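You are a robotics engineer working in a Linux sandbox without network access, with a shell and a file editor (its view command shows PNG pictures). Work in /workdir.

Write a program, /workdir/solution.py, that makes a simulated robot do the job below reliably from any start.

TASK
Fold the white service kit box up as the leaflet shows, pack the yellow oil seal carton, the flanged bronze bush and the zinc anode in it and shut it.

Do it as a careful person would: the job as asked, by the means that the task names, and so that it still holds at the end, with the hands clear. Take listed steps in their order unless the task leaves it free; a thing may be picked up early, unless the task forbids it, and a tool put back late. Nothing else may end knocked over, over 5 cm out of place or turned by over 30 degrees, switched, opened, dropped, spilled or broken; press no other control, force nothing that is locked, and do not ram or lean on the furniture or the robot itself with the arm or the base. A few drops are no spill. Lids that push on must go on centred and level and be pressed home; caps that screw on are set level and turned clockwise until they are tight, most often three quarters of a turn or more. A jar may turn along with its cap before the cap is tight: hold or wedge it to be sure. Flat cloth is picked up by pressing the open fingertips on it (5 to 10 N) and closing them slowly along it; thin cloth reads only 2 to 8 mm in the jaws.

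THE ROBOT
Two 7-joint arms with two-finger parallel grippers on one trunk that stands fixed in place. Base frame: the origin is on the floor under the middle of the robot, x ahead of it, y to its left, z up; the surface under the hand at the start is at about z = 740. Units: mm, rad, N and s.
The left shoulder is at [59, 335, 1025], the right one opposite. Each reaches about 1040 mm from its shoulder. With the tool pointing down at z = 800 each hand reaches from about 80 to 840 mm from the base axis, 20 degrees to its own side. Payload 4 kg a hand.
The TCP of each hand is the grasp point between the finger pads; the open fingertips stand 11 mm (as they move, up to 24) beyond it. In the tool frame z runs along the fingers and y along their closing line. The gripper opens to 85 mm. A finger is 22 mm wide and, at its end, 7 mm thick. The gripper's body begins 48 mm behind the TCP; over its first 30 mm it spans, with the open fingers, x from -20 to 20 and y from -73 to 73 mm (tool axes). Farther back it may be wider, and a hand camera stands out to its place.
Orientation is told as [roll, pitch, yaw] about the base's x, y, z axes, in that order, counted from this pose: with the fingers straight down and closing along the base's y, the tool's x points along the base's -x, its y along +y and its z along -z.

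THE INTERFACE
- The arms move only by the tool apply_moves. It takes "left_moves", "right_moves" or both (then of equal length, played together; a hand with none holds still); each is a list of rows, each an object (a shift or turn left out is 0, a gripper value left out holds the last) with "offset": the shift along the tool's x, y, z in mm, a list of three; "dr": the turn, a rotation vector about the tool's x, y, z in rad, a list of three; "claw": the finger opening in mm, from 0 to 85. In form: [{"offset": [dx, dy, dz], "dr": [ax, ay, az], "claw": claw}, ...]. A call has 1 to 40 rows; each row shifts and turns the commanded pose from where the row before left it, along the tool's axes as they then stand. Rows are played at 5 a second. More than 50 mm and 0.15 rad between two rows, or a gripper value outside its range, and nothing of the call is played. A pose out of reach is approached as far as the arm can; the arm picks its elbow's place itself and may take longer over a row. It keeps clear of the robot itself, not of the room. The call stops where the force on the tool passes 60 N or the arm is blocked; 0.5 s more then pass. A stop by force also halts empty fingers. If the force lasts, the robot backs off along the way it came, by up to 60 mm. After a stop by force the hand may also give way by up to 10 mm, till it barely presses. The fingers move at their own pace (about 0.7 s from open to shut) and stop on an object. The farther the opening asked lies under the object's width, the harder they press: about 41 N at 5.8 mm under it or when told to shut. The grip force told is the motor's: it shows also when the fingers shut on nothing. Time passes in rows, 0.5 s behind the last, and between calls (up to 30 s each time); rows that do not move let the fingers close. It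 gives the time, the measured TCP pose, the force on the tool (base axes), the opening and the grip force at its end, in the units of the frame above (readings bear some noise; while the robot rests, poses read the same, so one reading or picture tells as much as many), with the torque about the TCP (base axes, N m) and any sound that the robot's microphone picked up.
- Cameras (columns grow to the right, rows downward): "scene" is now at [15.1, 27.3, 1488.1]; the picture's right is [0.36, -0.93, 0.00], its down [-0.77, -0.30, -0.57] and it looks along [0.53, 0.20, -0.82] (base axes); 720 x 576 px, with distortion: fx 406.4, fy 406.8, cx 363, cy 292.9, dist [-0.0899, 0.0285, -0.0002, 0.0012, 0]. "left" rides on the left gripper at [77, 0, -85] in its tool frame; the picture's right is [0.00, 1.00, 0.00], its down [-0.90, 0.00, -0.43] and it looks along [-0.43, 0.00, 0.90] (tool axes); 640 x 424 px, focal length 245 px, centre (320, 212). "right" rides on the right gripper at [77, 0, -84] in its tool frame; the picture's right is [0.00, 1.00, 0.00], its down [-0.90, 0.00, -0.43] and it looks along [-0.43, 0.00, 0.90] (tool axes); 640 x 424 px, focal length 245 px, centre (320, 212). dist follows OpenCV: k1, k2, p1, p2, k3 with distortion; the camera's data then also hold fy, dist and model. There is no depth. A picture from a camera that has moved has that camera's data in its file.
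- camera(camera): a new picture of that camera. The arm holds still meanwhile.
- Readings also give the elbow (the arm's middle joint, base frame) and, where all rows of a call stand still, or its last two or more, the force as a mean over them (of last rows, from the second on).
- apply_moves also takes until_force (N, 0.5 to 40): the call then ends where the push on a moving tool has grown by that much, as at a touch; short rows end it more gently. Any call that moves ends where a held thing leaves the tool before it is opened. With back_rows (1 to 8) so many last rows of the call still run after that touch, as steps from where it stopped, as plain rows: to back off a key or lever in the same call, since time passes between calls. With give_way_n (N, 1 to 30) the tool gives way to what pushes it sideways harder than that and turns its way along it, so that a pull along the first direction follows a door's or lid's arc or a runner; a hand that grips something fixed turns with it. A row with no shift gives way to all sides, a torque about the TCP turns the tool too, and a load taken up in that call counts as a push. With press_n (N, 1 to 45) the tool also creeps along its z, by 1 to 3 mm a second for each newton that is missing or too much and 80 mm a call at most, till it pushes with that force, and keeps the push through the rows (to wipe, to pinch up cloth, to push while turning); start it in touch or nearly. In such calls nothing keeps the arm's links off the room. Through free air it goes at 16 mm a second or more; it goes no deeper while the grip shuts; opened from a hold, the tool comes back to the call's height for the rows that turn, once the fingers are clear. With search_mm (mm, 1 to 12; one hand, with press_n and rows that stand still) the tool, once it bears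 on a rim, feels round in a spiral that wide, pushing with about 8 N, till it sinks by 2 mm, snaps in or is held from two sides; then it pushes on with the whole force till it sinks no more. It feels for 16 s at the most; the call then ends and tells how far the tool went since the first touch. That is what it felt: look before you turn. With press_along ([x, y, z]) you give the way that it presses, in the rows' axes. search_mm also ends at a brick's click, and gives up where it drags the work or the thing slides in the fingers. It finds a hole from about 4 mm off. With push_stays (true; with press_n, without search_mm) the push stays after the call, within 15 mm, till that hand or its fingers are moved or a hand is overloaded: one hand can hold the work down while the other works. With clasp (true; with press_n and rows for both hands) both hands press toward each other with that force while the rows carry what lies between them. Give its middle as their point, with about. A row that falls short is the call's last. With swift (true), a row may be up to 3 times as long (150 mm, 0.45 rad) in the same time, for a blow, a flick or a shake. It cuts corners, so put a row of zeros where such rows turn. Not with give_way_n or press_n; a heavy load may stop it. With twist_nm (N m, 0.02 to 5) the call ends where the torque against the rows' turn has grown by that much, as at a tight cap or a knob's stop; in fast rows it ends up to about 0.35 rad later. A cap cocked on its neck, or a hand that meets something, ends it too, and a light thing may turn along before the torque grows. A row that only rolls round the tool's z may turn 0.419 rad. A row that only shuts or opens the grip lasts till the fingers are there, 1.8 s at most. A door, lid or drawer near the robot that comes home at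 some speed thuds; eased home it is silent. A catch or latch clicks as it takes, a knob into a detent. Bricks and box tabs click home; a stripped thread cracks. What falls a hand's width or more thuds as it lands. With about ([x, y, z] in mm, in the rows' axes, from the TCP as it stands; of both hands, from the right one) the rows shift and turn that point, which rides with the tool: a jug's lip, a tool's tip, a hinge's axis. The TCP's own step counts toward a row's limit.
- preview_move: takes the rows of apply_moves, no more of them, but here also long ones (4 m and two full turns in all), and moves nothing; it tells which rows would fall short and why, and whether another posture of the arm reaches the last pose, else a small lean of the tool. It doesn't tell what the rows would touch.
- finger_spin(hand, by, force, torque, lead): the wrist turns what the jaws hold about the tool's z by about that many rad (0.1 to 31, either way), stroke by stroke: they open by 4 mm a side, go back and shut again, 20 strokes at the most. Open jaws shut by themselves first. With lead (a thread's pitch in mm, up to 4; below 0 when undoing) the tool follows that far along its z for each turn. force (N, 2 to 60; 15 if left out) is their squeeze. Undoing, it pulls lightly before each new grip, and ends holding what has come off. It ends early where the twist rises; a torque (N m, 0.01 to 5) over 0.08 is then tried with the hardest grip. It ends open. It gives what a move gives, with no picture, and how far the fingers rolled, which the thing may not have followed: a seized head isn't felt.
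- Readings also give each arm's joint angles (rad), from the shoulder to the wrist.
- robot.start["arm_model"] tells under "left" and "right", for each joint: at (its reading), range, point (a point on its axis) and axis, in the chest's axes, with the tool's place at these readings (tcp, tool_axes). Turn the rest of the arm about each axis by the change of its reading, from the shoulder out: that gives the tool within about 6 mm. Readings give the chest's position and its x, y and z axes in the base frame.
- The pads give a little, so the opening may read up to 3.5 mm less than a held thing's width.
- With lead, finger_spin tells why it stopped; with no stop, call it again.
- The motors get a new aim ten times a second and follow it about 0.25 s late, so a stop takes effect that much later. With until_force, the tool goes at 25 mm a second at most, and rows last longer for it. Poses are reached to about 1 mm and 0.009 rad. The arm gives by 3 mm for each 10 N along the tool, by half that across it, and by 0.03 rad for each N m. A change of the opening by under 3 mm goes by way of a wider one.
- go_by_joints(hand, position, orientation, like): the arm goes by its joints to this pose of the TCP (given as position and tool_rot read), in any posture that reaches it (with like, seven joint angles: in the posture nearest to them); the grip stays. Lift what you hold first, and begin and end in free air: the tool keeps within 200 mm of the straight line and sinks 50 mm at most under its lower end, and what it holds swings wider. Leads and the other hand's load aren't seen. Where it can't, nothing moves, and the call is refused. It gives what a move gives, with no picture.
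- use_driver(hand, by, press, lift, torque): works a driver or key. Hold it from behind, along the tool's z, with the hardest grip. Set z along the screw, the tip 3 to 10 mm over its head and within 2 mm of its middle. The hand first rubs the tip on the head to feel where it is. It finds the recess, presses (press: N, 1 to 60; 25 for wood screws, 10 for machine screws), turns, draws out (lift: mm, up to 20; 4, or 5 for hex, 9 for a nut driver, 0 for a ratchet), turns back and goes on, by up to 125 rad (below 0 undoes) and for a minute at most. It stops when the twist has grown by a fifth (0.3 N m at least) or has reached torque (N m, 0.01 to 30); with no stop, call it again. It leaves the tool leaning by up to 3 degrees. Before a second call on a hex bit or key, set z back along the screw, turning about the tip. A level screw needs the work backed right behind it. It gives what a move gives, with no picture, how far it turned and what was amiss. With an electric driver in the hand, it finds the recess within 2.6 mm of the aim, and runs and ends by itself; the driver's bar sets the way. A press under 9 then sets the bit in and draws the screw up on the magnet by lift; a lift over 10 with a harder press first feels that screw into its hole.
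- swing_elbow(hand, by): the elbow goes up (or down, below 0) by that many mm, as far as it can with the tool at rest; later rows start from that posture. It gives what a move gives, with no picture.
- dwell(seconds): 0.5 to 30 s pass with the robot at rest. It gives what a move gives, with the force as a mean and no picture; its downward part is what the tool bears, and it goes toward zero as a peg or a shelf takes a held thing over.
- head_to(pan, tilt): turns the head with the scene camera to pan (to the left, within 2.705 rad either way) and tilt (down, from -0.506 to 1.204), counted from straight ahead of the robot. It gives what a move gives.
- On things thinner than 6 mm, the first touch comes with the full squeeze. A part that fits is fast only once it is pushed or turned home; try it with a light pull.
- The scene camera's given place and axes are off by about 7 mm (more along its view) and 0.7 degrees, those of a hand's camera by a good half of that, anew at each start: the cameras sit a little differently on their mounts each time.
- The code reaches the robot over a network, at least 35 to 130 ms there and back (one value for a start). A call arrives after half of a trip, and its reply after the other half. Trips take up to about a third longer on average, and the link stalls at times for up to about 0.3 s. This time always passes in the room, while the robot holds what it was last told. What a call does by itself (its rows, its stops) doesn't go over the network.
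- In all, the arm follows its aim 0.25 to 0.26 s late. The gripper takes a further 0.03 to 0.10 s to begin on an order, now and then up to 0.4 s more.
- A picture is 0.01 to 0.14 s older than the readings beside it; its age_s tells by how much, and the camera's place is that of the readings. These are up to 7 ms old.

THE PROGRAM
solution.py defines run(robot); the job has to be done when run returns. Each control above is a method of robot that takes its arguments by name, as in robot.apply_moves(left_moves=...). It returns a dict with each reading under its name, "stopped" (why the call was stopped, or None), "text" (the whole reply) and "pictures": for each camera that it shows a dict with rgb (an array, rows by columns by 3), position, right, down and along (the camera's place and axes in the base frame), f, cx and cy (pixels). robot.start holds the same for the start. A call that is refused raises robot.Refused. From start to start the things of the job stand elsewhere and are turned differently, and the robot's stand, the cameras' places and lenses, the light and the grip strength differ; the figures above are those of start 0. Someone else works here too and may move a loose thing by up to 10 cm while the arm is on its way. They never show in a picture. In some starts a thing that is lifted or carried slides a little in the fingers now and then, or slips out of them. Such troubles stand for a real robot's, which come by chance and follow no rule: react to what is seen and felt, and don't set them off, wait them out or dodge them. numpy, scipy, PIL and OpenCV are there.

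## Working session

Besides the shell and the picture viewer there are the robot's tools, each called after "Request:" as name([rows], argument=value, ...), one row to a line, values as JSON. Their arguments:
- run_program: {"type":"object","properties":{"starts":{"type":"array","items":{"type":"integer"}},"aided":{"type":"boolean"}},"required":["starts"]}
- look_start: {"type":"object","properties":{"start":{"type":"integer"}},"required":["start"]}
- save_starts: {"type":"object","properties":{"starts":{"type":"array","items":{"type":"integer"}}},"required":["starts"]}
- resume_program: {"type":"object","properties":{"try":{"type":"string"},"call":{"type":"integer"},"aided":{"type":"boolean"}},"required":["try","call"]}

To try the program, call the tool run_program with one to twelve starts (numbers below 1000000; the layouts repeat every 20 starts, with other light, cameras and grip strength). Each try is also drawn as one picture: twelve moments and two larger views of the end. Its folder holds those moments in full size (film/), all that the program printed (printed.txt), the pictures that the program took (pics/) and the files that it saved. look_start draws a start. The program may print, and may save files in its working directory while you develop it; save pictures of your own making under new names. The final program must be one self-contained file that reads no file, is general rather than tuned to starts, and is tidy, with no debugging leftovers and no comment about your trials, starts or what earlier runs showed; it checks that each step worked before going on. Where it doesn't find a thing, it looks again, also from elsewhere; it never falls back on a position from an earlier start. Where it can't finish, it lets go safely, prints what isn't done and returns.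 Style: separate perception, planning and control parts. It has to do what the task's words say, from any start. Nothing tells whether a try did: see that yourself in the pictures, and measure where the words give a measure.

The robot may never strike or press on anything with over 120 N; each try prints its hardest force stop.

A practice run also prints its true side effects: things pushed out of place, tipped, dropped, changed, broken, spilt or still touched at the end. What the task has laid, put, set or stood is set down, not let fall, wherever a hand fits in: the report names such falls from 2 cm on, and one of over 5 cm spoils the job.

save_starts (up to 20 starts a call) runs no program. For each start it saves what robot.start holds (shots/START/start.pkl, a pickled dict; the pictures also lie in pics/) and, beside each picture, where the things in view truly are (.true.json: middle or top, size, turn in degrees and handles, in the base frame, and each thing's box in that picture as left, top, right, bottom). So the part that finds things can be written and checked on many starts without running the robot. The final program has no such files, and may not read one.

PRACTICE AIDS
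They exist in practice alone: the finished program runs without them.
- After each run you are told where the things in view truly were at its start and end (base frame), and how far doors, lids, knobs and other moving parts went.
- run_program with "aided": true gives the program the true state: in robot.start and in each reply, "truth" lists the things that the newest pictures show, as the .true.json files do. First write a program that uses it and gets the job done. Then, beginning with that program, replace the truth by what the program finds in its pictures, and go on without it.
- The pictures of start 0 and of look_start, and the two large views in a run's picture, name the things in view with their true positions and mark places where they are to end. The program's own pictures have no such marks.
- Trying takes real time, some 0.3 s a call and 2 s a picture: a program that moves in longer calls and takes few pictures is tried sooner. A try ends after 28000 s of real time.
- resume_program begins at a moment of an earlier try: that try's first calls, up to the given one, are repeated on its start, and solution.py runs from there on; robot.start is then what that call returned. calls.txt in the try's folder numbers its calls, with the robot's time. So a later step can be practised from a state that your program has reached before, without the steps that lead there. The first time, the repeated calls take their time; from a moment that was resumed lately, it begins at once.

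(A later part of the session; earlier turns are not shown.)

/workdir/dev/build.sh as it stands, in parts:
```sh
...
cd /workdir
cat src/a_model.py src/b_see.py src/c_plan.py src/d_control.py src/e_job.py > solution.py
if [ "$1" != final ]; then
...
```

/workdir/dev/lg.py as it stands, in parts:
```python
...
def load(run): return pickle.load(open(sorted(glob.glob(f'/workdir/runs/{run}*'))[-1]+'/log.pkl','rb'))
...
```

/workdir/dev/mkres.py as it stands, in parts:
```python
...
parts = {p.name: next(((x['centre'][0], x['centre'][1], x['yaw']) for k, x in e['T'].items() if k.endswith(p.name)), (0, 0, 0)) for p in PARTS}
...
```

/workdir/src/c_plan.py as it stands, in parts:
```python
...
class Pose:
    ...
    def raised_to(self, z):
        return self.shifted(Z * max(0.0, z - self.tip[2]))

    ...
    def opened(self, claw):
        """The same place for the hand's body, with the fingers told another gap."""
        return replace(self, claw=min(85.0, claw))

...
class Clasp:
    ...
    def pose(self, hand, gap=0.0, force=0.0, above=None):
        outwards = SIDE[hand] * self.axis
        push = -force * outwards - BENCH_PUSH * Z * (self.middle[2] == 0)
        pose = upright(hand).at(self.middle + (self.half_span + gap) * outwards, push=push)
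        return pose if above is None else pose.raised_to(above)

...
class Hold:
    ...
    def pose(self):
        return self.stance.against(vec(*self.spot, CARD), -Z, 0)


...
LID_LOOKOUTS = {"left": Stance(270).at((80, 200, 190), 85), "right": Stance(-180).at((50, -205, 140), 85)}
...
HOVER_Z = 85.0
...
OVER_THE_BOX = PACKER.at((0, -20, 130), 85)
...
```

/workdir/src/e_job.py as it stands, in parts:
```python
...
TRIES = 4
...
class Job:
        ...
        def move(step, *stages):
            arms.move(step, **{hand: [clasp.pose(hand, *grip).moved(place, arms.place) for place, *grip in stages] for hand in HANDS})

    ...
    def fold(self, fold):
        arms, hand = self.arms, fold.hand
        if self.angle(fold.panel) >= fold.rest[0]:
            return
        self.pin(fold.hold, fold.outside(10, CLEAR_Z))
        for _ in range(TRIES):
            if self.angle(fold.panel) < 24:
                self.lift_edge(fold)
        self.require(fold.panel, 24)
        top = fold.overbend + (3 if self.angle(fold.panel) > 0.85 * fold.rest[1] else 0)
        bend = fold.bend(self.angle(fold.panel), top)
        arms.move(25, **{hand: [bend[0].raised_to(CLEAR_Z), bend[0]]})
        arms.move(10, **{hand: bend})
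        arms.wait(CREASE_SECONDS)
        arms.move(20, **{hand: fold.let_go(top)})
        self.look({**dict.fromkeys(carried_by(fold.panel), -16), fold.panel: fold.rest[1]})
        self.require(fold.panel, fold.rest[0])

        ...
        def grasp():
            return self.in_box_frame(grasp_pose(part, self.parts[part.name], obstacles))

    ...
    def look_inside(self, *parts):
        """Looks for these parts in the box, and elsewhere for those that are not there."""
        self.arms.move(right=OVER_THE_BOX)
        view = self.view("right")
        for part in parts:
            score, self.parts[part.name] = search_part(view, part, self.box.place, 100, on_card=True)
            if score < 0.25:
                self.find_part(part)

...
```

View /workdir/start0/pics/000_scene.png

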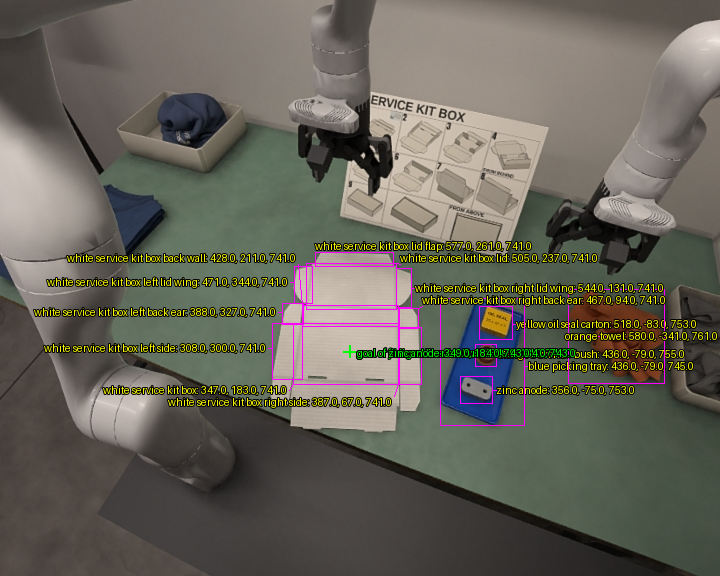

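View /workdir/pics/leaf2.png

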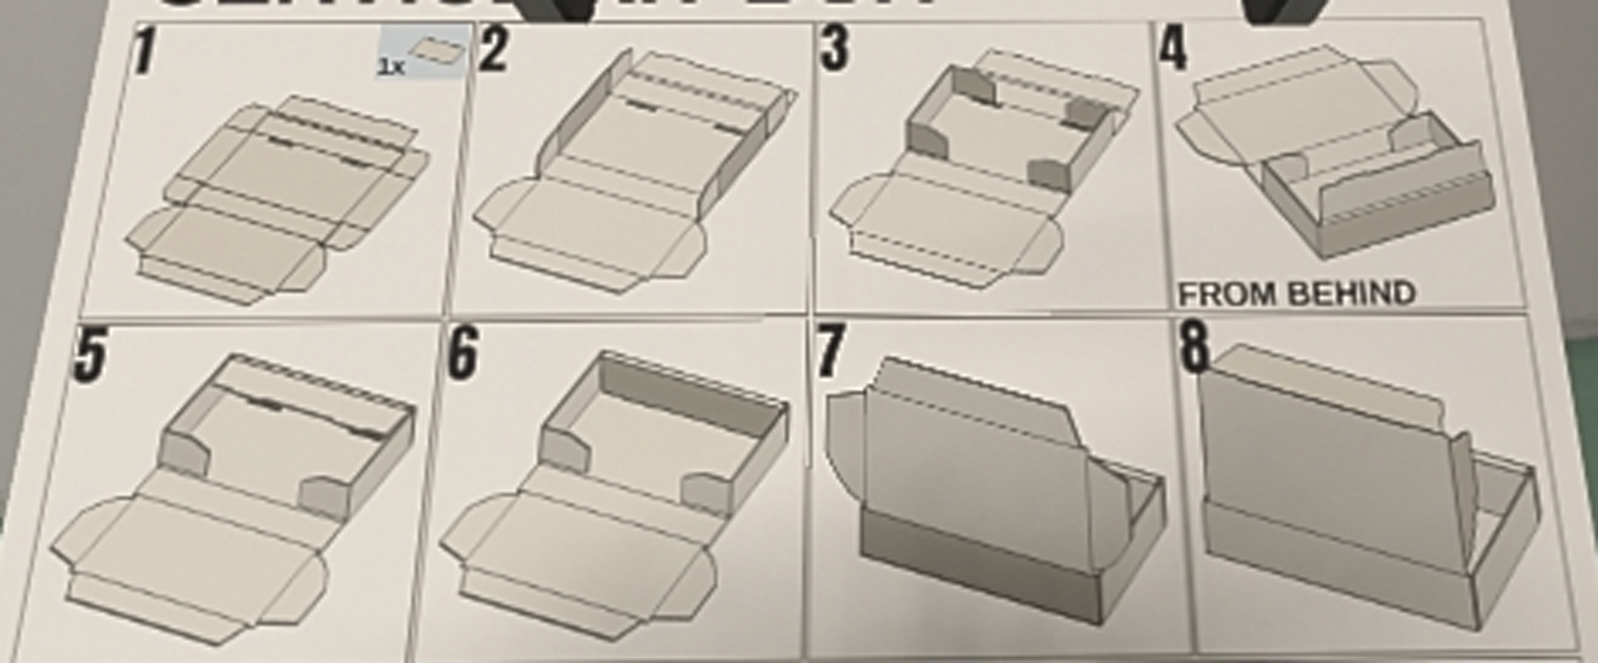

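View /workdir/pics/leaf.png

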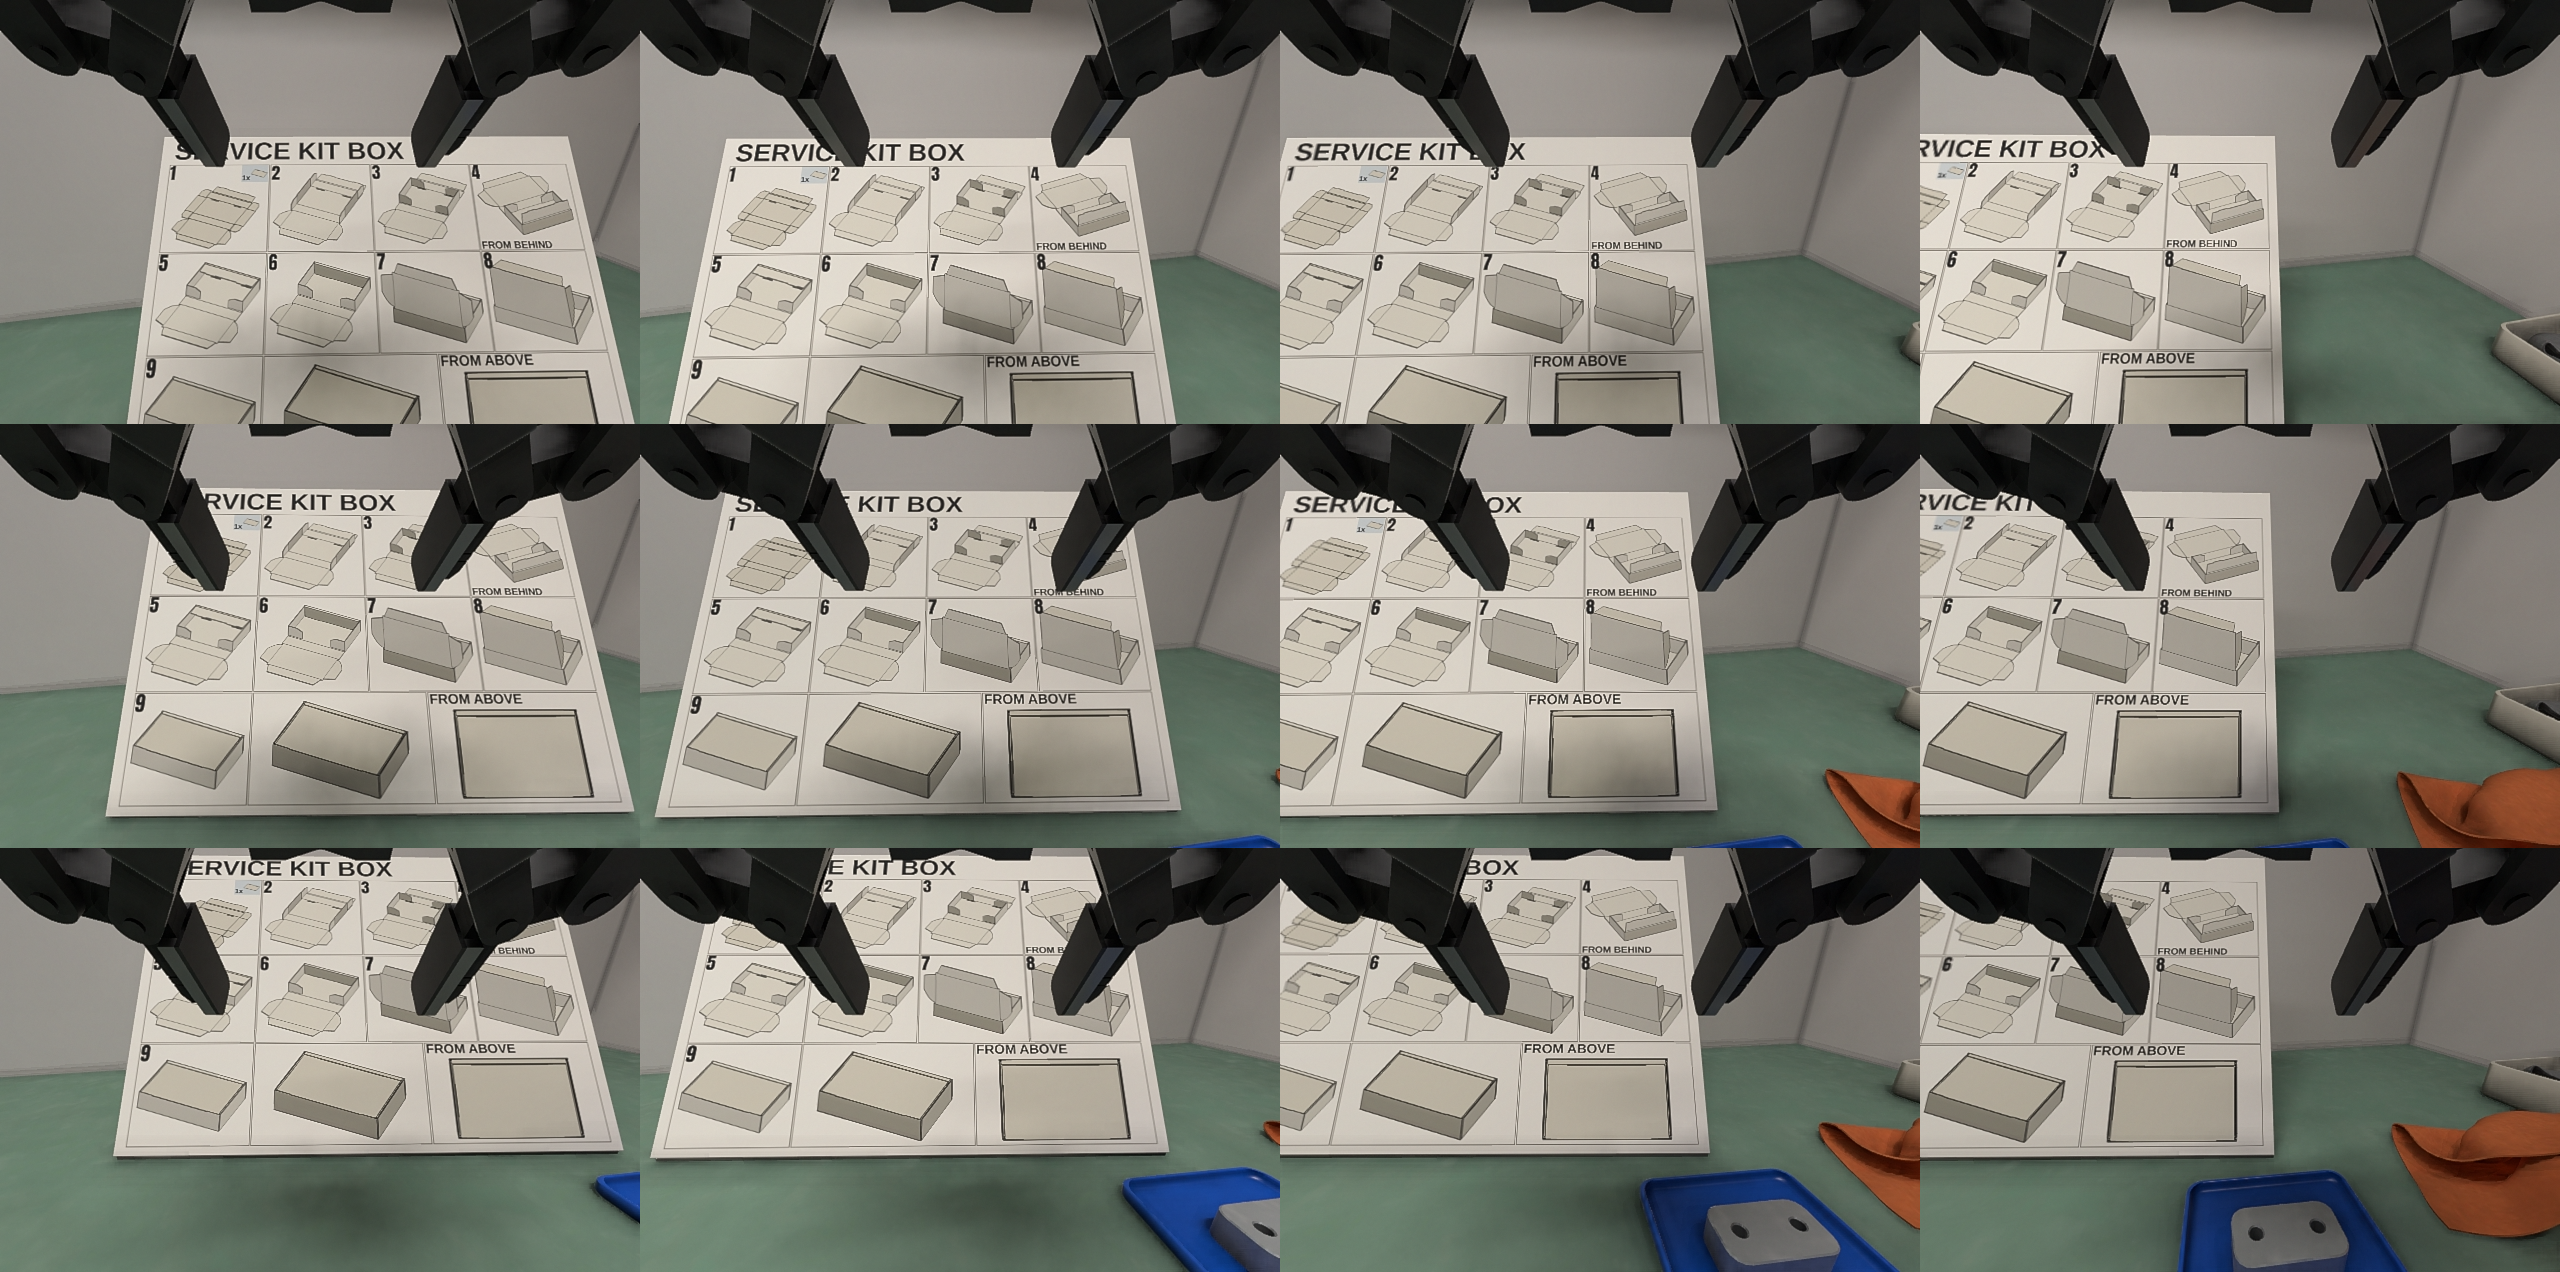

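```bash
cd /workdir; cp -r src src_052; python3 - <<'E'
import re
p='src/e_job.py'; s=open(p).read()
s=s.replace('''        for _ in range(TRIES):
            known = self.parts[part.name]
            hover = grasp().opened(part.grip + 20).raised_to(HOVER_Z)
            self.arms.move(right=[hover.raised_to(self.arms.pose("right").tip[2]), hover])
''','''        for _ in range(TRIES):
            known = self.parts[part.name]
            hover = grasp().opened(part.grip + 20).raised_to(HOVER_Z)
            self.arms.move(left=LID_LOOKOUTS["left"])
            self.arms.move(right=[hover.raised_to(min(180, self.arms.pose("right").tip[2])), hover])
''')
s=s.replace('''        self.arms.move(right=OVER_THE_BOX)
''','''        self.arms.move(left=LID_LOOKOUTS["left"], right=OVER_THE_BOX)
''')
open(p,'w').write(s)
E
dev/build.sh final; cat dev/mkres.py; cat dev/res.py; cat dev/lg.py; cat dev/x4.py; python3 - <<'E'
import json,glob
f=sorted(glob.glob('/workdir/shots/0/pics/*scene*.true.json'))[0]
d=json.load(open(f))
for t in (d if isinstance(d,list) else d['things']): print(str(t)[:420])
E
```

```text
1859 solution.py
"""mkres.py RUN CALL [HOLD] -> dev/res.py : state needed to resume"""
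import sys; exec(open('/workdir/dev/lg.py').read())
run, n = sys.argv[1], int(sys.argv[2]); hold = sys.argv[3] if len(sys.argv) > 3 else 'None'
L = load(run); off = int(sys.argv[4]) if len(sys.argv) > 4 else 0
e = [x for x in L if x['n'] <= n - off][-1]; nx = next((x for x in L if x['n'] > n - off), e)
am = pickle.load(open(sorted(glob.glob('/workdir/shots/*/start.pkl'))[0], 'rb'))['arm_model']
am = {h: {k: np.asarray(v).tolist() for k, v in am[h].items() if k in ('point', 'axis', 'at', 'tcp')} for h in HANDS}
parts = {p.name: next(((x['centre'][0], x['centre'][1], x['yaw']) for k, x in e['T'].items() if k.endswith(p.name)), (0, 0, 0)) for p in PARTS}
pl = {k: float(v) for k, v in nx['box'][0].items() if k in ('x', 'y', 'yaw')}
open('/workdir/dev/res.py', 'w').write(f'''
def restore(job, spy):
    spy.start.setdefault('arm_model', {am})
    job.adopt(Box(Place(**{pl}), { {k: float(v) for k, v in nx['box'][1].items()} }))
    for k, v in { {k: v.tolist() for k, v in e['mounts'].items()} }.items(): job.mounts[k][:] = v
    job.parts = {{k: Place(*v) for k, v in {parts}.items()}}
    job.holding = {hold}
    job.seat = lambda stage: None
    for k, v in { {k: float(v) for k, v in e['now'].items()} }.items(): spy.now.setdefault(k, v)
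    for h in HANDS:
        job.arms._settle(h, True)
RESUME = restore
''')
print(e['n'], e['call'], e['where'])

def restore(job, spy):
    spy.start.setdefault('arm_model', {'left': {'at': [-0.148, 0.36652, -0.52657, 1.44025, 0.18431, 1.38387, 2.75727], 'point': [[60.0, 330.0, -128.4], [59.2, 335.3, 0.0], [132.8, 352.7, 196.4], [205.3, 358.0, 394.0], [393.0, 275.4, 356.4], [489.5, 236.2, 336.7], [489.4, 236.0, 169.3]], 'axis': [[0.0, 0.0, -1.0], [-0.1474, 0.9891, 0.0], [0.3545, 0.0528, 0.9336], [0.3366, 0.9242, -0.1801], [0.9111, -0.368, -0.1857], [0.3745, 0.9272, 0.0], [0.0001, 0.0, -1.0]], 'tcp': [489.4, 236.0, 27.2]}, 'right': {'at': [-0.07121, 0.5695, -0.72065, 1.38823, 0.3735, 1.32052, 2.48168], 'point': [[60.0, -330.0, -128.4], [59.6, -335.4, 0.0], [172.3, -349.8, 177.2], [282.3, -352.8, 356.6], [438.5, -223.6, 307.7], [519.3, -160.3, 281.7], [519.3, -159.7, 114.2]], 'axis': [[0.0, 0.0, 1.0], [0.0712, 0.9975, 0.0], [-0.5379, 0.0384, -0.8421], [-0.5008, 0.7891, 0.3558], [-0.7645, -0.596, 0.2456], [-0.6144, 0.789, 0.0023], [-0.0003, -0.0031, 1.0]], 'tcp': [519.3, -159.2, -27.8]}})
    job.adopt(Box(Place(**{'x': 396.7706214987842, 'y': 193.9306018859693, 'yaw': -1.1101147058627963}), {'front wall': 29.28190930362376, 'wall top': 37.114542195113394, 'inner wall': 4.0, 'back wall': 0.0, 'lid': 0.0, 'flap': 0.0, 'left side': 88.88215704588822, 'left front ear': 90.87641179116575, 'left back ear': 89.94141234418375, 'left wing': 0.0, 'right side': 89.26410890517147, 'right front ear': 89.78144033011493, 'right back ear': 87.99549204820003, 'right wing': 0.0}))
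    for k, v in {'scene': [-5.954948884073422, 1.3408854108397663, 8.094356062043401, -0.050265235238639995, -0.3043387052903846, -0.04213242687057069], 'left': [2.377782609043832, -2.1259493172400985, 0.6568272975173453, -0.15063332943699975, -0.09984353105843473, 0.17129498629807793], 'right': [-2.855191441066023, -2.3509379520754945, -3.427685586216785, 0.07561787868866823, 0.292302460579593, -0.1745669641388241]}.items(): job.mounts[k][:] = v
    job.parts = {k: Place(*v) for k, v in {'oil seal carton': (386.0, -221.0, -160.0), 'bronze bush': (358.0, -144.0, -160.0), 'zinc anode': (331.0, -69.0, -160.0)}.items()}
    job.holding = FRONT_ROLL_HOLD
    job.seat = lambda stage: None
    for k, v in {'left side': 90.0, 'left back ear': 89.5, 'back wall': 0.3, 'left front ear': 90.0, 'left wing': 0.0, 'front wall': 90.6, 'lid': -0.1, 'wall top': 98.6, 'inner wall': 19.4, 'right side': 90.0, 'flap': -0.0, 'right wing': 0.0, 'right front ear': 90.0, 'right back ear': 88.8}.items(): spy.now.setdefault(k, v)
    for h in HANDS:
        job.arms._settle(h, True)
RESUME = restore
import sys,glob,pickle
src=''.join(open(f'/workdir/src/{n}.py').read() for n in ('a_model','b_see','c_plan','d_control','e_job'))
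exec(src)
np.set_printoptions(precision=1,suppress=True,linewidth=220)
PFX='white service kit box'
def load(run): return pickle.load(open(sorted(glob.glob(f'/workdir/runs/{run}*'))[-1]+'/log.pkl','rb'))
def pic(e):
    p=dict(e['picture']); p['rgb']=cv2.imdecode(p['rgb'],1); return p
def tplace(e):
    b=e['T'][PFX]; return Place(b['centre'][0],b['centre'][1],wrapped(b['yaw']+90))
def tbox(e): return Box(tplace(e),{**FLAT,**e['now']})
def mkview(e,mounts=None): return View(e['camera'],pic(e),(mounts or e['mounts'])[e['camera']].copy(),e['limbs'])
def sheet(ims,cols=3,name='o'):
    H=max(i.shape[0] for i in ims); W=max(i.shape[1] for i in ims); cols=min(cols,len(ims))
    out=np.zeros((H*((len(ims)+cols-1)//cols),W*cols,3),np.uint8)
    for k,i in enumerate(ims): out[k//cols*H:k//cols*H+i.shape[0],k%cols*W:k%cols*W+i.shape[1]]=i
    cv2.imwrite(f'/workdir/pics/{name}.png',out[:,:,::-1])
def crop(e,scale=1.5,size=(300,300),label=None,im=None):
    im=pic(e)['rgb'] if im is None else im
    if e['camera']=='scene':
        x,y=mkview(e).project(tplace(e).world(vec(50,0,20))).astype(int); w,h=size
        x0,y0=max(0,x-w//2),max(0,y-h//2); im=cv2.resize(im[y0:y0+h,x0:x0+w],None,fx=scale,fy=scale,interpolation=cv2.INTER_CUBIC)
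    im=np.ascontiguousarray(im); cv2.putText(im,label or f"{e['n']} {e['camera']}",(3,14),0,0.5,(255,255,0),1); return im
TRIES = 1
def roll_front(self):
    arms = self.arms
    rise, swing = front_roll_in()
    arms.move(7, right=swing)
    low = ROLLER.at((-66 + 16.5, -20, 5), 33, -10 * Z)
    arms.move(7, right=[low] * 5)
    pinch = ROLLER.at((RIDGE_U, -20, 6), 10, claw=0)
    arms.move(7, right=[ROLLER.at((-66 + w / 2, -20, 6), w) for w in (33, 28, 23, 18)] + [pinch] * 5)
    arms.move(4, right=[front_pinch(push=-25 * Z)] * 3)
    raise Setback("end")
Job.roll_front = roll_front
Job.curl_front = lambda self: None
Job.withdraw = lambda self: None
{'name': 'white service kit box', 'centre': [347.0, 183.0, 741.0], 'size': [203.0, 128.0, 3.0], 'yaw': -71.0, 'tilt': 0, 'foot_top_z': [740.0, 743.0], 'box': [293, 323, 399, 384]}
{'name': 'yellow oil seal carton', 'centre': [518.0, -83.0, 753.0], 'size': [54.0, 54.0, 18.0], 'yaw': -93.0, 'tilt': 0, 'foot_top_z': [744.0, 762.0], 'box': [479, 306, 512, 339]}
{'name': 'white service kit box inside', 'top': [349.0, 184.0, 743.0], 'size': [176.0, 91.0], 'yaw': -71.0}
{'name': 'flanged bronze bush', 'centre': [436.0, -79.0, 755.0], 'size': [42.0, 40.0, 22.0], 'yaw': -93.0, 'tilt': 0, 'foot_top_z': [744.0, 766.0], 'box': [475, 344, 496, 366]}
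{'name': 'zinc anode', 'centre': [356.0, -75.0, 753.0], 'size': [56.0, 30.0, 18.0], 'yaw': -93.0, 'tilt': 0, 'foot_top_z': [744.0, 762.0], 'box': [460, 376, 492, 403]}
{'name': 'blue picking tray', 'centre': [436.0, -79.0, 745.0], 'size': [110.0, 260.0, 10.0], 'yaw': -93.0, 'tilt': 0, 'foot_top_z': [740.0, 750.0], 'box': [440, 298, 524, 425]}
{'name': 'orange towel', 'centre': [580.0, -341.0, 761.0], 'corners': [[501.0, -418.0, 754.0], [639.0, -417.0, 768.0], [685.0, -269.0, 752.0], [597.0, -233.0, 741.0]], 'top_z': 795.0, 'box': [568, 289, 664, 383]}
{'name': 'white service kit box lid', 'centre': [505.0, 237.0, 741.0], 'moves': 'turns', 'axis': [0.32, -0.95, 0.0], 'pivot': [449.0, 218.0, 741.0], 'now': -0.0, 'shut_open': [90.0, 0.0], 'box': [306, 263, 396, 309]}
{'name': 'white service kit box back wall', 'centre': [428.0, 211.0, 741.0], 'moves': 'turns', 'axis': [0.32, -0.95, 0.0], 'pivot': [408.0, 204.0, 741.0], 'now': -0.0, 'shut_open': [90.0, 0.0], 'box': [302, 305, 398, 326]}
{'name': 'white service kit box lid flap', 'centre': [577.0, 261.0, 741.0], 'handles': [[586.0, 264.0, 741.0]], 'moves': 'turns', 'axis': [0.32, -0.95, 0.0], 'pivot': [560.0, 255.0, 741.0], 'now': 0.0, 'shut_open': [90.0, 0.0], 'box': [315, 252, 393, 266]}
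{'name': 'white service kit box left lid wing', 'centre': [471.0, 344.0, 741.0], 'handles': [[477.0, 358.0, 741.0]], 'moves': 'turns', 'axis': [0.95, 0.32, 0.0], 'pivot': [474.0, 329.0, 741.0], 'now': 0.0, 'shut_open': [90.0, 0.0], 'box': [294, 266, 312, 303]}
{'name': 'white service kit box right lid wing', 'centre': [544.0, 131.0, 741.0], 'handles': [[556.0, 123.0, 741.0]], 'moves': 'turns', 'axis': [-0.95, -0.32, 0.0], 'pivot': [536.0, 145.0, 741.0], 'now': 0.0, 'shut_open': [90.0, 0.0], 'box': [396, 268, 411, 307]}
{'name': 'white service kit box left back ear', 'centre': [388.0, 327.0, 741.0], 'handles': [[408.0, 324.0, 741.0]], 'moves': 'turns', 'axis': [0.32, -0.95, 0.0], 'pivot': [365.0, 320.0, 741.0], 'now': 0.0, 'shut_open': [90.0, 0.0], 'box': [282, 303, 303, 324]}
{'name': 'white service kit box right back ear', 'centre': [467.0, 94.0, 741.0], 'handles': [[483.0, 104.0, 741.0]], 'moves': 'turns', 'axis': [0.32, -0.95, 0.0], 'pivot': [444.0, 86.0, 741.0], 'now': 0.0, 'shut_open': [90.0, 0.0], 'box': [399, 308, 418, 328]}
{'name': 'white service kit box left side', 'centre': [308.0, 300.0, 741.0], 'moves': 'turns', 'axis': [0.95, 0.32, 0.0], 'pivot': [315.0, 279.0, 741.0], 'now': 0.0, 'shut_open': [90.0, 0.0], 'box': [272, 323, 302, 379]}
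{'name': 'white service kit box right side', 'centre': [387.0, 67.0, 741.0], 'moves': 'turns', 'axis': [-0.95, -0.32, 0.0], 'pivot': [380.0, 87.0, 741.0], 'now': 0.0, 'shut_open': [90.0, 0.0], 'box': [398, 327, 421, 384]}
```

Request:
run_program(starts=[21,22,24,25])

```text
start 21: the program ran to its end; ended at 658 s after 361 calls; force stops 0; side effects: none; picture: runs/053_start21/film.png
truly, at the start (base frame, mm): white service kit box middle [383.0, 176.0, 741.0], turned -69.0 degrees; yellow oil seal carton middle [349.0, -224.0, 753.0], turned -172.0 degrees; white service kit box inside top [385.0, 177.0, 743.0], turned -69.0 degrees; flanged bronze bush middle [337.0, -143.0, 755.0], turned -172.0 degrees; zinc anode middle [325.0, -64.0, 753.0], turned -172.0 degrees; orange towel middle [630.0, -341.0, 761.0]; blue picking tray middle [337.0, -143.0, 745.0], turned -172.0 degrees; white service kit box back wall middle [463.0, 207.0, 741.0], turned to -0.0 degrees (shut 90.0, open 0.0); white service kit box lid middle [538.0, 235.0, 741.0], turned to -0.0 degrees (shut 90.0, open 0.0); white service kit box right lid wing middle [581.0, 131.0, 741.0], turned to 0.0 degrees (shut 90.0, open 0.0); white service kit box right back ear middle [506.0, 92.0, 741.0], turned to 0.0 degrees (shut 90.0, open 0.0); white service kit box lid flap middle [609.0, 263.0, 741.0], turned to 0.0 degrees (shut 90.0, open 0.0); white service kit box left lid wing middle [501.0, 342.0, 741.0], turned to 0.0 degrees (shut 90.0, open 0.0); white service kit box left back ear middle [419.0, 321.0, 741.0], turned to 0.0 degrees (shut 90.0, open 0.0); white service kit box right side middle [427.0, 61.0, 741.0], turned to 0.0 degrees (shut 90.0, open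 0.0); white service kit box left side middle [339.0, 291.0, 741.0], turned to 0.0 degrees (shut 90.0, open 0.0)
truly, at the end (base frame, mm): white service kit box inside top [404.0, 140.0, 743.0], turned -89.0 degrees; white service kit box right lid wing middle [409.0, 45.0, 767.0], turned to 97.1 degrees (shut 90.0, open 0.0); white service kit box right side middle [405.0, 39.0, 763.0], turned to 91.6 degrees (shut 90.0, open 0.0); white service kit box right back ear middle [465.0, 65.0, 762.0], turned to 89.4 degrees (shut 90.0, open 0.0); blue picking tray middle [337.0, -143.0, 745.0], turned -172.0 degrees; white service kit box left lid wing middle [405.0, 236.0, 767.0], turned to 95.3 degrees (shut 90.0, open 0.0); white service kit box left back ear middle [461.0, 218.0, 762.0], turned to 89.4 degrees (shut 90.0, open 0.0); white service kit box left side middle [400.0, 241.0, 763.0], turned to 91.6 degrees (shut 90.0, open 0.0); white service kit box lid middle [409.0, 140.0, 783.0], turned to 94.4 degrees (shut 90.0, open 0.0); white service kit box back wall middle [467.0, 141.0, 763.0], turned to 87.2 degrees (shut 90.0, open 0.0); white service kit box wall top middle [341.0, 138.0, 785.0], turned to 90.3 degrees (shut 90.0, open 0.0); white service kit box lid flap middle [349.0, 139.0, 764.0], turned to 85.1 degrees (shut 90.0, open 0.0); white service kit box inner wall middle [345.0, 138.0, 763.0], turned to 88.8 degrees (shut 90.0, open 0.0); white service kit box front wall middle [338.0, 138.0, 763.0], turned to 89.3 degrees (shut 90.0, open 0.0); orange towel middle [630.0, -341.0, 761.0]; leaflet middle [837.0, 146.0, 873.0], turned -86.0 degrees
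truly, parts that move: white service kit box back wall turns from 90 (shut) to 0 (open) degrees: -0 at the start, -0.2 to 90.6 on the way, 87.2 at the end; white service kit box lid turns from 90 (shut) to 0 (open) degrees: -0 at the start, -0.1 to 94.4 on the way, 94.4 at the end; white service kit box right lid wing turns from 90 (shut) to 0 (open) degrees: 0 at the start, 0 to 165.5 on the way, 97.1 at the end; white service kit box right back ear turns from 90 (shut) to 0 (open) degrees: 0 at the start, -44.9 to 155.6 on the way, 89.4 at the end; white service kit box lid flap turns from 90 (shut) to 0 (open) degrees: 0 at the start, 0 to 108.4 on the way, 85.1 at the end; white service kit box left lid wing turns from 90 (shut) to 0 (open) degrees: 0 at the start, 0 to 162.4 on the way, 95.3 at the end; white service kit box left back ear turns from 90 (shut) to 0 (open) degrees: 0 at the start, -53.9 to 160.4 on the way, 89.4 at the end; white service kit box right side turns from 90 (shut) to 0 (open) degrees: 0 at the start, -0.1 to 150.8 on the way, 91.6 at the end
The box is folded, packed and shut.

start 22: the program ran to its end; ended at 657 s after 363 calls; force stops 0; side effects: none; picture: runs/053_start22/film.png
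truly, at the start (base frame, mm): white service kit box middle [497.0, 185.0, 741.0], turned -24.0 degrees; yellow oil seal carton middle [384.0, -73.0, 753.0], turned 4.0 degrees; white service kit box inside top [498.0, 187.0, 743.0], turned -24.0 degrees; flanged bronze bush middle [390.0, -155.0, 755.0], turned 4.0 degrees; zinc anode middle [396.0, -235.0, 753.0], turned 4.0 degrees; white service kit box back wall middle [533.0, 263.0, 741.0], turned to -0.0 degrees (shut 90.0, open 0.0); white service kit box left side middle [385.0, 236.0, 741.0], turned to 0.0 degrees (shut 90.0, open 0.0); white service kit box left back ear middle [420.0, 314.0, 741.0], turned to 0.0 degrees (shut 90.0, open 0.0); white service kit box front wall middle [462.0, 107.0, 741.0], turned to -0.0 degrees (shut 90.0, open 0.0); white service kit box lid middle [566.0, 337.0, 741.0], turned to -0.0 degrees (shut 90.0, open 0.0); white service kit box right side middle [609.0, 134.0, 741.0], turned to 0.0 degrees (shut 90.0, open 0.0); white service kit box wall top middle [451.0, 84.0, 741.0], turned to -0.0 degrees (shut 90.0, open 0.0); white service kit box right back ear middle [644.0, 212.0, 741.0], turned to 0.0 degrees (shut 90.0, open 0.0); orange towel middle [630.0, -291.0, 761.0]; blue picking tray middle [390.0, -155.0, 745.0], turned 4.0 degrees; white service kit box left front ear middle [349.0, 156.0, 741.0], turned to -0.0 degrees (shut 90.0, open 0.0)
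truly, at the end (base frame, mm): white service kit box inside top [368.0, 129.0, 743.0], turned -89.0 degrees; white service kit box right lid wing middle [373.0, 34.0, 767.0], turned to 97.5 degrees (shut 90.0, open 0.0); white service kit box right side middle [369.0, 28.0, 763.0], turned to 91.6 degrees (shut 90.0, open 0.0); blue picking tray middle [390.0, -155.0, 745.0], turned 4.0 degrees; white service kit box right back ear middle [429.0, 53.0, 762.0], turned to 89.4 degrees (shut 90.0, open 0.0); white service kit box left lid wing middle [369.0, 224.0, 767.0], turned to 96.3 degrees (shut 90.0, open 0.0); white service kit box left back ear middle [426.0, 206.0, 762.0], turned to 89.4 degrees (shut 90.0, open 0.0); white service kit box left side middle [364.0, 229.0, 763.0], turned to 91.6 degrees (shut 90.0, open 0.0); white service kit box lid middle [374.0, 129.0, 783.0], turned to 94.0 degrees (shut 90.0, open 0.0); white service kit box back wall middle [432.0, 130.0, 763.0], turned to 87.2 degrees (shut 90.0, open 0.0); white service kit box wall top middle [306.0, 127.0, 784.0], turned to 91.4 degrees (shut 90.0, open 0.0); white service kit box lid flap middle [314.0, 127.0, 765.0], turned to 85.5 degrees (shut 90.0, open 0.0); white service kit box inner wall middle [309.0, 127.0, 763.0], turned to 87.7 degrees (shut 90.0, open 0.0); white service kit box front wall middle [302.0, 127.0, 763.0], turned to 89.3 degrees (shut 90.0, open 0.0); orange towel middle [630.0, -291.0, 761.0]; leaflet middle [834.0, 255.0, 873.0], turned -101.0 degrees
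truly, parts that move: white service kit box back wall turns from 90 (shut) to 0 (open) degrees: -0 at the start, -0.2 to 90.6 on the way, 87.2 at the end; white service kit box left side turns from 90 (shut) to 0 (open) degrees: 0 at the start, 0 to 151.8 on the way, 91.6 at the end; white service kit box left back ear turns from 90 (shut) to 0 (open) degrees: 0 at the start, -48.7 to 158.7 on the way, 89.4 at the end; white service kit box front wall turns from 90 (shut) to 0 (open) degrees: -0 at the start, -0 to 90.6 on the way, 89.3 at the end; white service kit box lid turns from 90 (shut) to 0 (open) degrees: -0 at the start, -0.2 to 94 on the way, 94 at the end; white service kit box right side turns from 90 (shut) to 0 (open) degrees: 0 at the start, 0 to 150.3 on the way, 91.6 at the end; white service kit box wall top turns from 90 (shut) to 0 (open) degrees: -0 at the start, -0 to 98.2 on the way, 91.4 at the end; white service kit box right back ear turns from 90 (shut) to 0 (open) degrees: 0 at the start, -43.1 to 159 on the way, 89.4 at the end
The box is folded, packed and shut.

start 24: the program ran to its end; ended at 680 s after 369 calls; force stops 0; side effects: none; picture: runs/053_start24/film.png
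truly, at the start (base frame, mm): white service kit box middle [551.0, 108.0, 741.0], turned -86.0 degrees; yellow oil seal carton middle [712.0, -135.0, 753.0], turned -96.0 degrees; white service kit box inside top [552.0, 108.0, 743.0], turned -86.0 degrees; flanged bronze bush middle [630.0, -126.0, 755.0], turned -96.0 degrees; zinc anode middle [551.0, -117.0, 753.0], turned -96.0 degrees; white service kit box wall top middle [440.0, 101.0, 741.0], turned to -0.0 degrees (shut 90.0, open 0.0); white service kit box front wall middle [465.0, 102.0, 741.0], turned to -0.0 degrees (shut 90.0, open 0.0); white service kit box inner wall middle [416.0, 99.0, 741.0], turned to 0.0 degrees (shut 90.0, open 0.0); white service kit box left front ear middle [455.0, 225.0, 741.0], turned to -0.0 degrees (shut 90.0, open 0.0); white service kit box left side middle [542.0, 231.0, 741.0], turned to 0.0 degrees (shut 90.0, open 0.0); white service kit box right front ear middle [472.0, -21.0, 741.0], turned to -0.0 degrees (shut 90.0, open 0.0); white service kit box right side middle [559.0, -15.0, 741.0], turned to 0.0 degrees (shut 90.0, open 0.0); blue picking tray middle [630.0, -126.0, 745.0], turned -96.0 degrees; white service kit box back wall middle [636.0, 114.0, 741.0], turned to -0.0 degrees (shut 90.0, open 0.0); white service kit box left back ear middle [627.0, 237.0, 741.0], turned to 0.0 degrees (shut 90.0, open 0.0); white service kit box right back ear middle [644.0, -8.0, 741.0], turned to 0.0 degrees (shut 90.0, open 0.0)
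truly, at the end (base frame, mm): white service kit box middle [458.0, 140.0, 741.0], turned -88.0 degrees; white service kit box inside top [460.0, 140.0, 743.0], turned -88.0 degrees; white service kit box right side middle [462.0, 38.0, 763.0], turned to 89.5 degrees (shut 90.0, open 0.0); white service kit box right lid wing middle [466.0, 45.0, 767.0], turned to 98.0 degrees (shut 90.0, open 0.0); white service kit box right back ear middle [522.0, 65.0, 763.0], turned to 89.3 degrees (shut 90.0, open 0.0); blue picking tray middle [630.0, -126.0, 745.0], turned -96.0 degrees; white service kit box left back ear middle [516.0, 219.0, 763.0], turned to 89.3 degrees (shut 90.0, open 0.0); white service kit box left lid wing middle [459.0, 235.0, 767.0], turned to 97.4 degrees (shut 90.0, open 0.0); white service kit box left side middle [454.0, 241.0, 763.0], turned to 89.8 degrees (shut 90.0, open 0.0); white service kit box lid middle [465.0, 140.0, 783.0], turned to 94.2 degrees (shut 90.0, open 0.0); white service kit box back wall middle [523.0, 142.0, 763.0], turned to 87.2 degrees (shut 90.0, open 0.0); white service kit box wall top middle [397.0, 137.0, 784.0], turned to 92.9 degrees (shut 90.0, open 0.0); white service kit box lid flap middle [405.0, 137.0, 764.0], turned to 85.3 degrees (shut 90.0, open 0.0); white service kit box inner wall middle [401.0, 137.0, 763.0], turned to 86.2 degrees (shut 90.0, open 0.0); white service kit box front wall middle [394.0, 137.0, 763.0], turned to 89.3 degrees (shut 90.0, open 0.0)
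truly, parts that move: white service kit box wall top turns from 90 (shut) to 0 (open) degrees: -0 at the start, -0.2 to 98.6 on the way, 92.9 at the end; white service kit box front wall turns from 90 (shut) to 0 (open) degrees: -0 at the start, -0 to 90.6 on the way, 89.3 at the end; white service kit box inner wall turns from 90 (shut) to 0 (open) degrees: 0 at the start, -0.1 to 109.1 on the way, 86.2 at the end; white service kit box left front ear turns from 90 (shut) to 0 (open) degrees: -0 at the start, -52.7 to 155.1 on the way, 89.5 at the end; white service kit box left side turns from 90 (shut) to 0 (open) degrees: 0 at the start, -0.1 to 152.9 on the way, 89.8 at the end; white service kit box right front ear turns from 90 (shut) to 0 (open) degrees: -0 at the start, -38 to 158 on the way, 89.6 at the end; white service kit box right side turns from 90 (shut) to 0 (open) degrees: 0 at the start, 0 to 149 on the way, 89.5 at the end; white service kit box back wall turns from 90 (shut) to 0 (open) degrees: -0 at the start, -0.2 to 90.6 on the way, 87.2 at the end
Try 1 to pack the bronze bush: the bronze bush is not between the fingers.
The box is folded, packed and shut.

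start 25: the program ran to its end; ended at 632 s after 336 calls; force stops 0; side effects: none; picture: runs/053_start25/film.png
truly, at the start (base frame, mm): white service kit box middle [434.0, 160.0, 741.0], turned -94.0 degrees; yellow oil seal carton middle [506.0, -160.0, 753.0], turned 109.0 degrees; white service kit box inside top [436.0, 160.0, 743.0], turned -94.0 degrees; flanged bronze bush middle [584.0, -133.0, 755.0], turned 109.0 degrees; zinc anode middle [659.0, -106.0, 753.0], turned 109.0 degrees; white service kit box left back ear middle [528.0, 277.0, 741.0], turned to 0.0 degrees (shut 90.0, open 0.0); white service kit box left side middle [443.0, 283.0, 741.0], turned to 0.0 degrees (shut 90.0, open 0.0); blue picking tray middle [584.0, -133.0, 745.0], turned 109.0 degrees; white service kit box back wall middle [519.0, 154.0, 741.0], turned to -0.0 degrees (shut 90.0, open 0.0); white service kit box left lid wing middle [611.0, 260.0, 741.0], turned to 0.0 degrees (shut 90.0, open 0.0); white service kit box left front ear middle [355.0, 289.0, 741.0], turned to -0.0 degrees (shut 90.0, open 0.0); white service kit box lid middle [600.0, 148.0, 741.0], turned to -0.0 degrees (shut 90.0, open 0.0); white service kit box front wall middle [348.0, 167.0, 741.0], turned to -0.0 degrees (shut 90.0, open 0.0); white service kit box wall top middle [323.0, 168.0, 741.0], turned to -0.0 degrees (shut 90.0, open 0.0); white service kit box inner wall middle [299.0, 170.0, 741.0], turned to -0.0 degrees (shut 90.0, open 0.0); orange towel middle [680.0, -341.0, 761.0]
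truly, at the end (base frame, mm): white service kit box middle [427.0, 158.0, 741.0], turned -94.0 degrees; white service kit box inside top [428.0, 158.0, 743.0], turned -94.0 degrees; white service kit box right lid wing middle [425.0, 63.0, 767.0], turned to 96.1 degrees (shut 90.0, open 0.0); white service kit box right side middle [419.0, 57.0, 763.0], turned to 89.5 degrees (shut 90.0, open 0.0); white service kit box right back ear middle [482.0, 77.0, 763.0], turned to 89.3 degrees (shut 90.0, open 0.0); blue picking tray middle [584.0, -133.0, 745.0], turned 109.0 degrees; white service kit box left lid wing middle [438.0, 253.0, 767.0], turned to 96.5 degrees (shut 90.0, open 0.0); white service kit box left side middle [434.0, 259.0, 763.0], turned to 90.5 degrees (shut 90.0, open 0.0); white service kit box lid middle [434.0, 158.0, 783.0], turned to 94.3 degrees (shut 90.0, open 0.0); white service kit box back wall middle [492.0, 154.0, 763.0], turned to 87.2 degrees (shut 90.0, open 0.0); white service kit box wall top middle [366.0, 163.0, 784.0], turned to 93.2 degrees (shut 90.0, open 0.0); white service kit box lid flap middle [374.0, 162.0, 764.0], turned to 85.2 degrees (shut 90.0, open 0.0); white service kit box inner wall middle [369.0, 162.0, 763.0], turned to 85.9 degrees (shut 90.0, open 0.0); white service kit box front wall middle [362.0, 163.0, 763.0], turned to 89.3 degrees (shut 90.0, open 0.0); orange towel middle [680.0, -341.0, 761.0]; leaflet middle [888.0, 155.0, 873.0], turned -82.0 degrees
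truly, parts that move: white service kit box left back ear turns from 90 (shut) to 0 (open) degrees: 0 at the start, -61.4 to 159.1 on the way, 89.4 at the end; white service kit box left side turns from 90 (shut) to 0 (open) degrees: 0 at the start, 0 to 155.4 on the way, 90.5 at the end; white service kit box back wall turns from 90 (shut) to 0 (open) degrees: -0 at the start, -0.2 to 90.6 on the way, 87.2 at the end; white service kit box left lid wing turns from 90 (shut) to 0 (open) degrees: 0 at the start, 0 to 164.8 on the way, 96.5 at the end; white service kit box left front ear turns from 90 (shut) to 0 (open) degrees: -0 at the start, -61.4 to 158.3 on the way, 89.6 at the end; white service kit box lid turns from 90 (shut) to 0 (open) degrees: -0 at the start, -0.1 to 94.3 on the way, 94.3 at the end; white service kit box front wall turns from 90 (shut) to 0 (open) degrees: -0 at the start, -0 to 90.7 on the way, 89.3 at the end; white service kit box wall top turns from 90 (shut) to 0 (open) degrees: -0 at the start, -0 to 98.6 on the way, 93.2 at the end
The box is folded, packed and shut.
```

```bash
cd /workdir; cp solution.py dev/solution_053.py; cp -r src src_053; grep -n "thud\|left the tool" runs/053_start24/calls.txt | head; ls runs/053_start24
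```

```text
calls.txt
film
film.png
pics
printed.txt
solution.py
```

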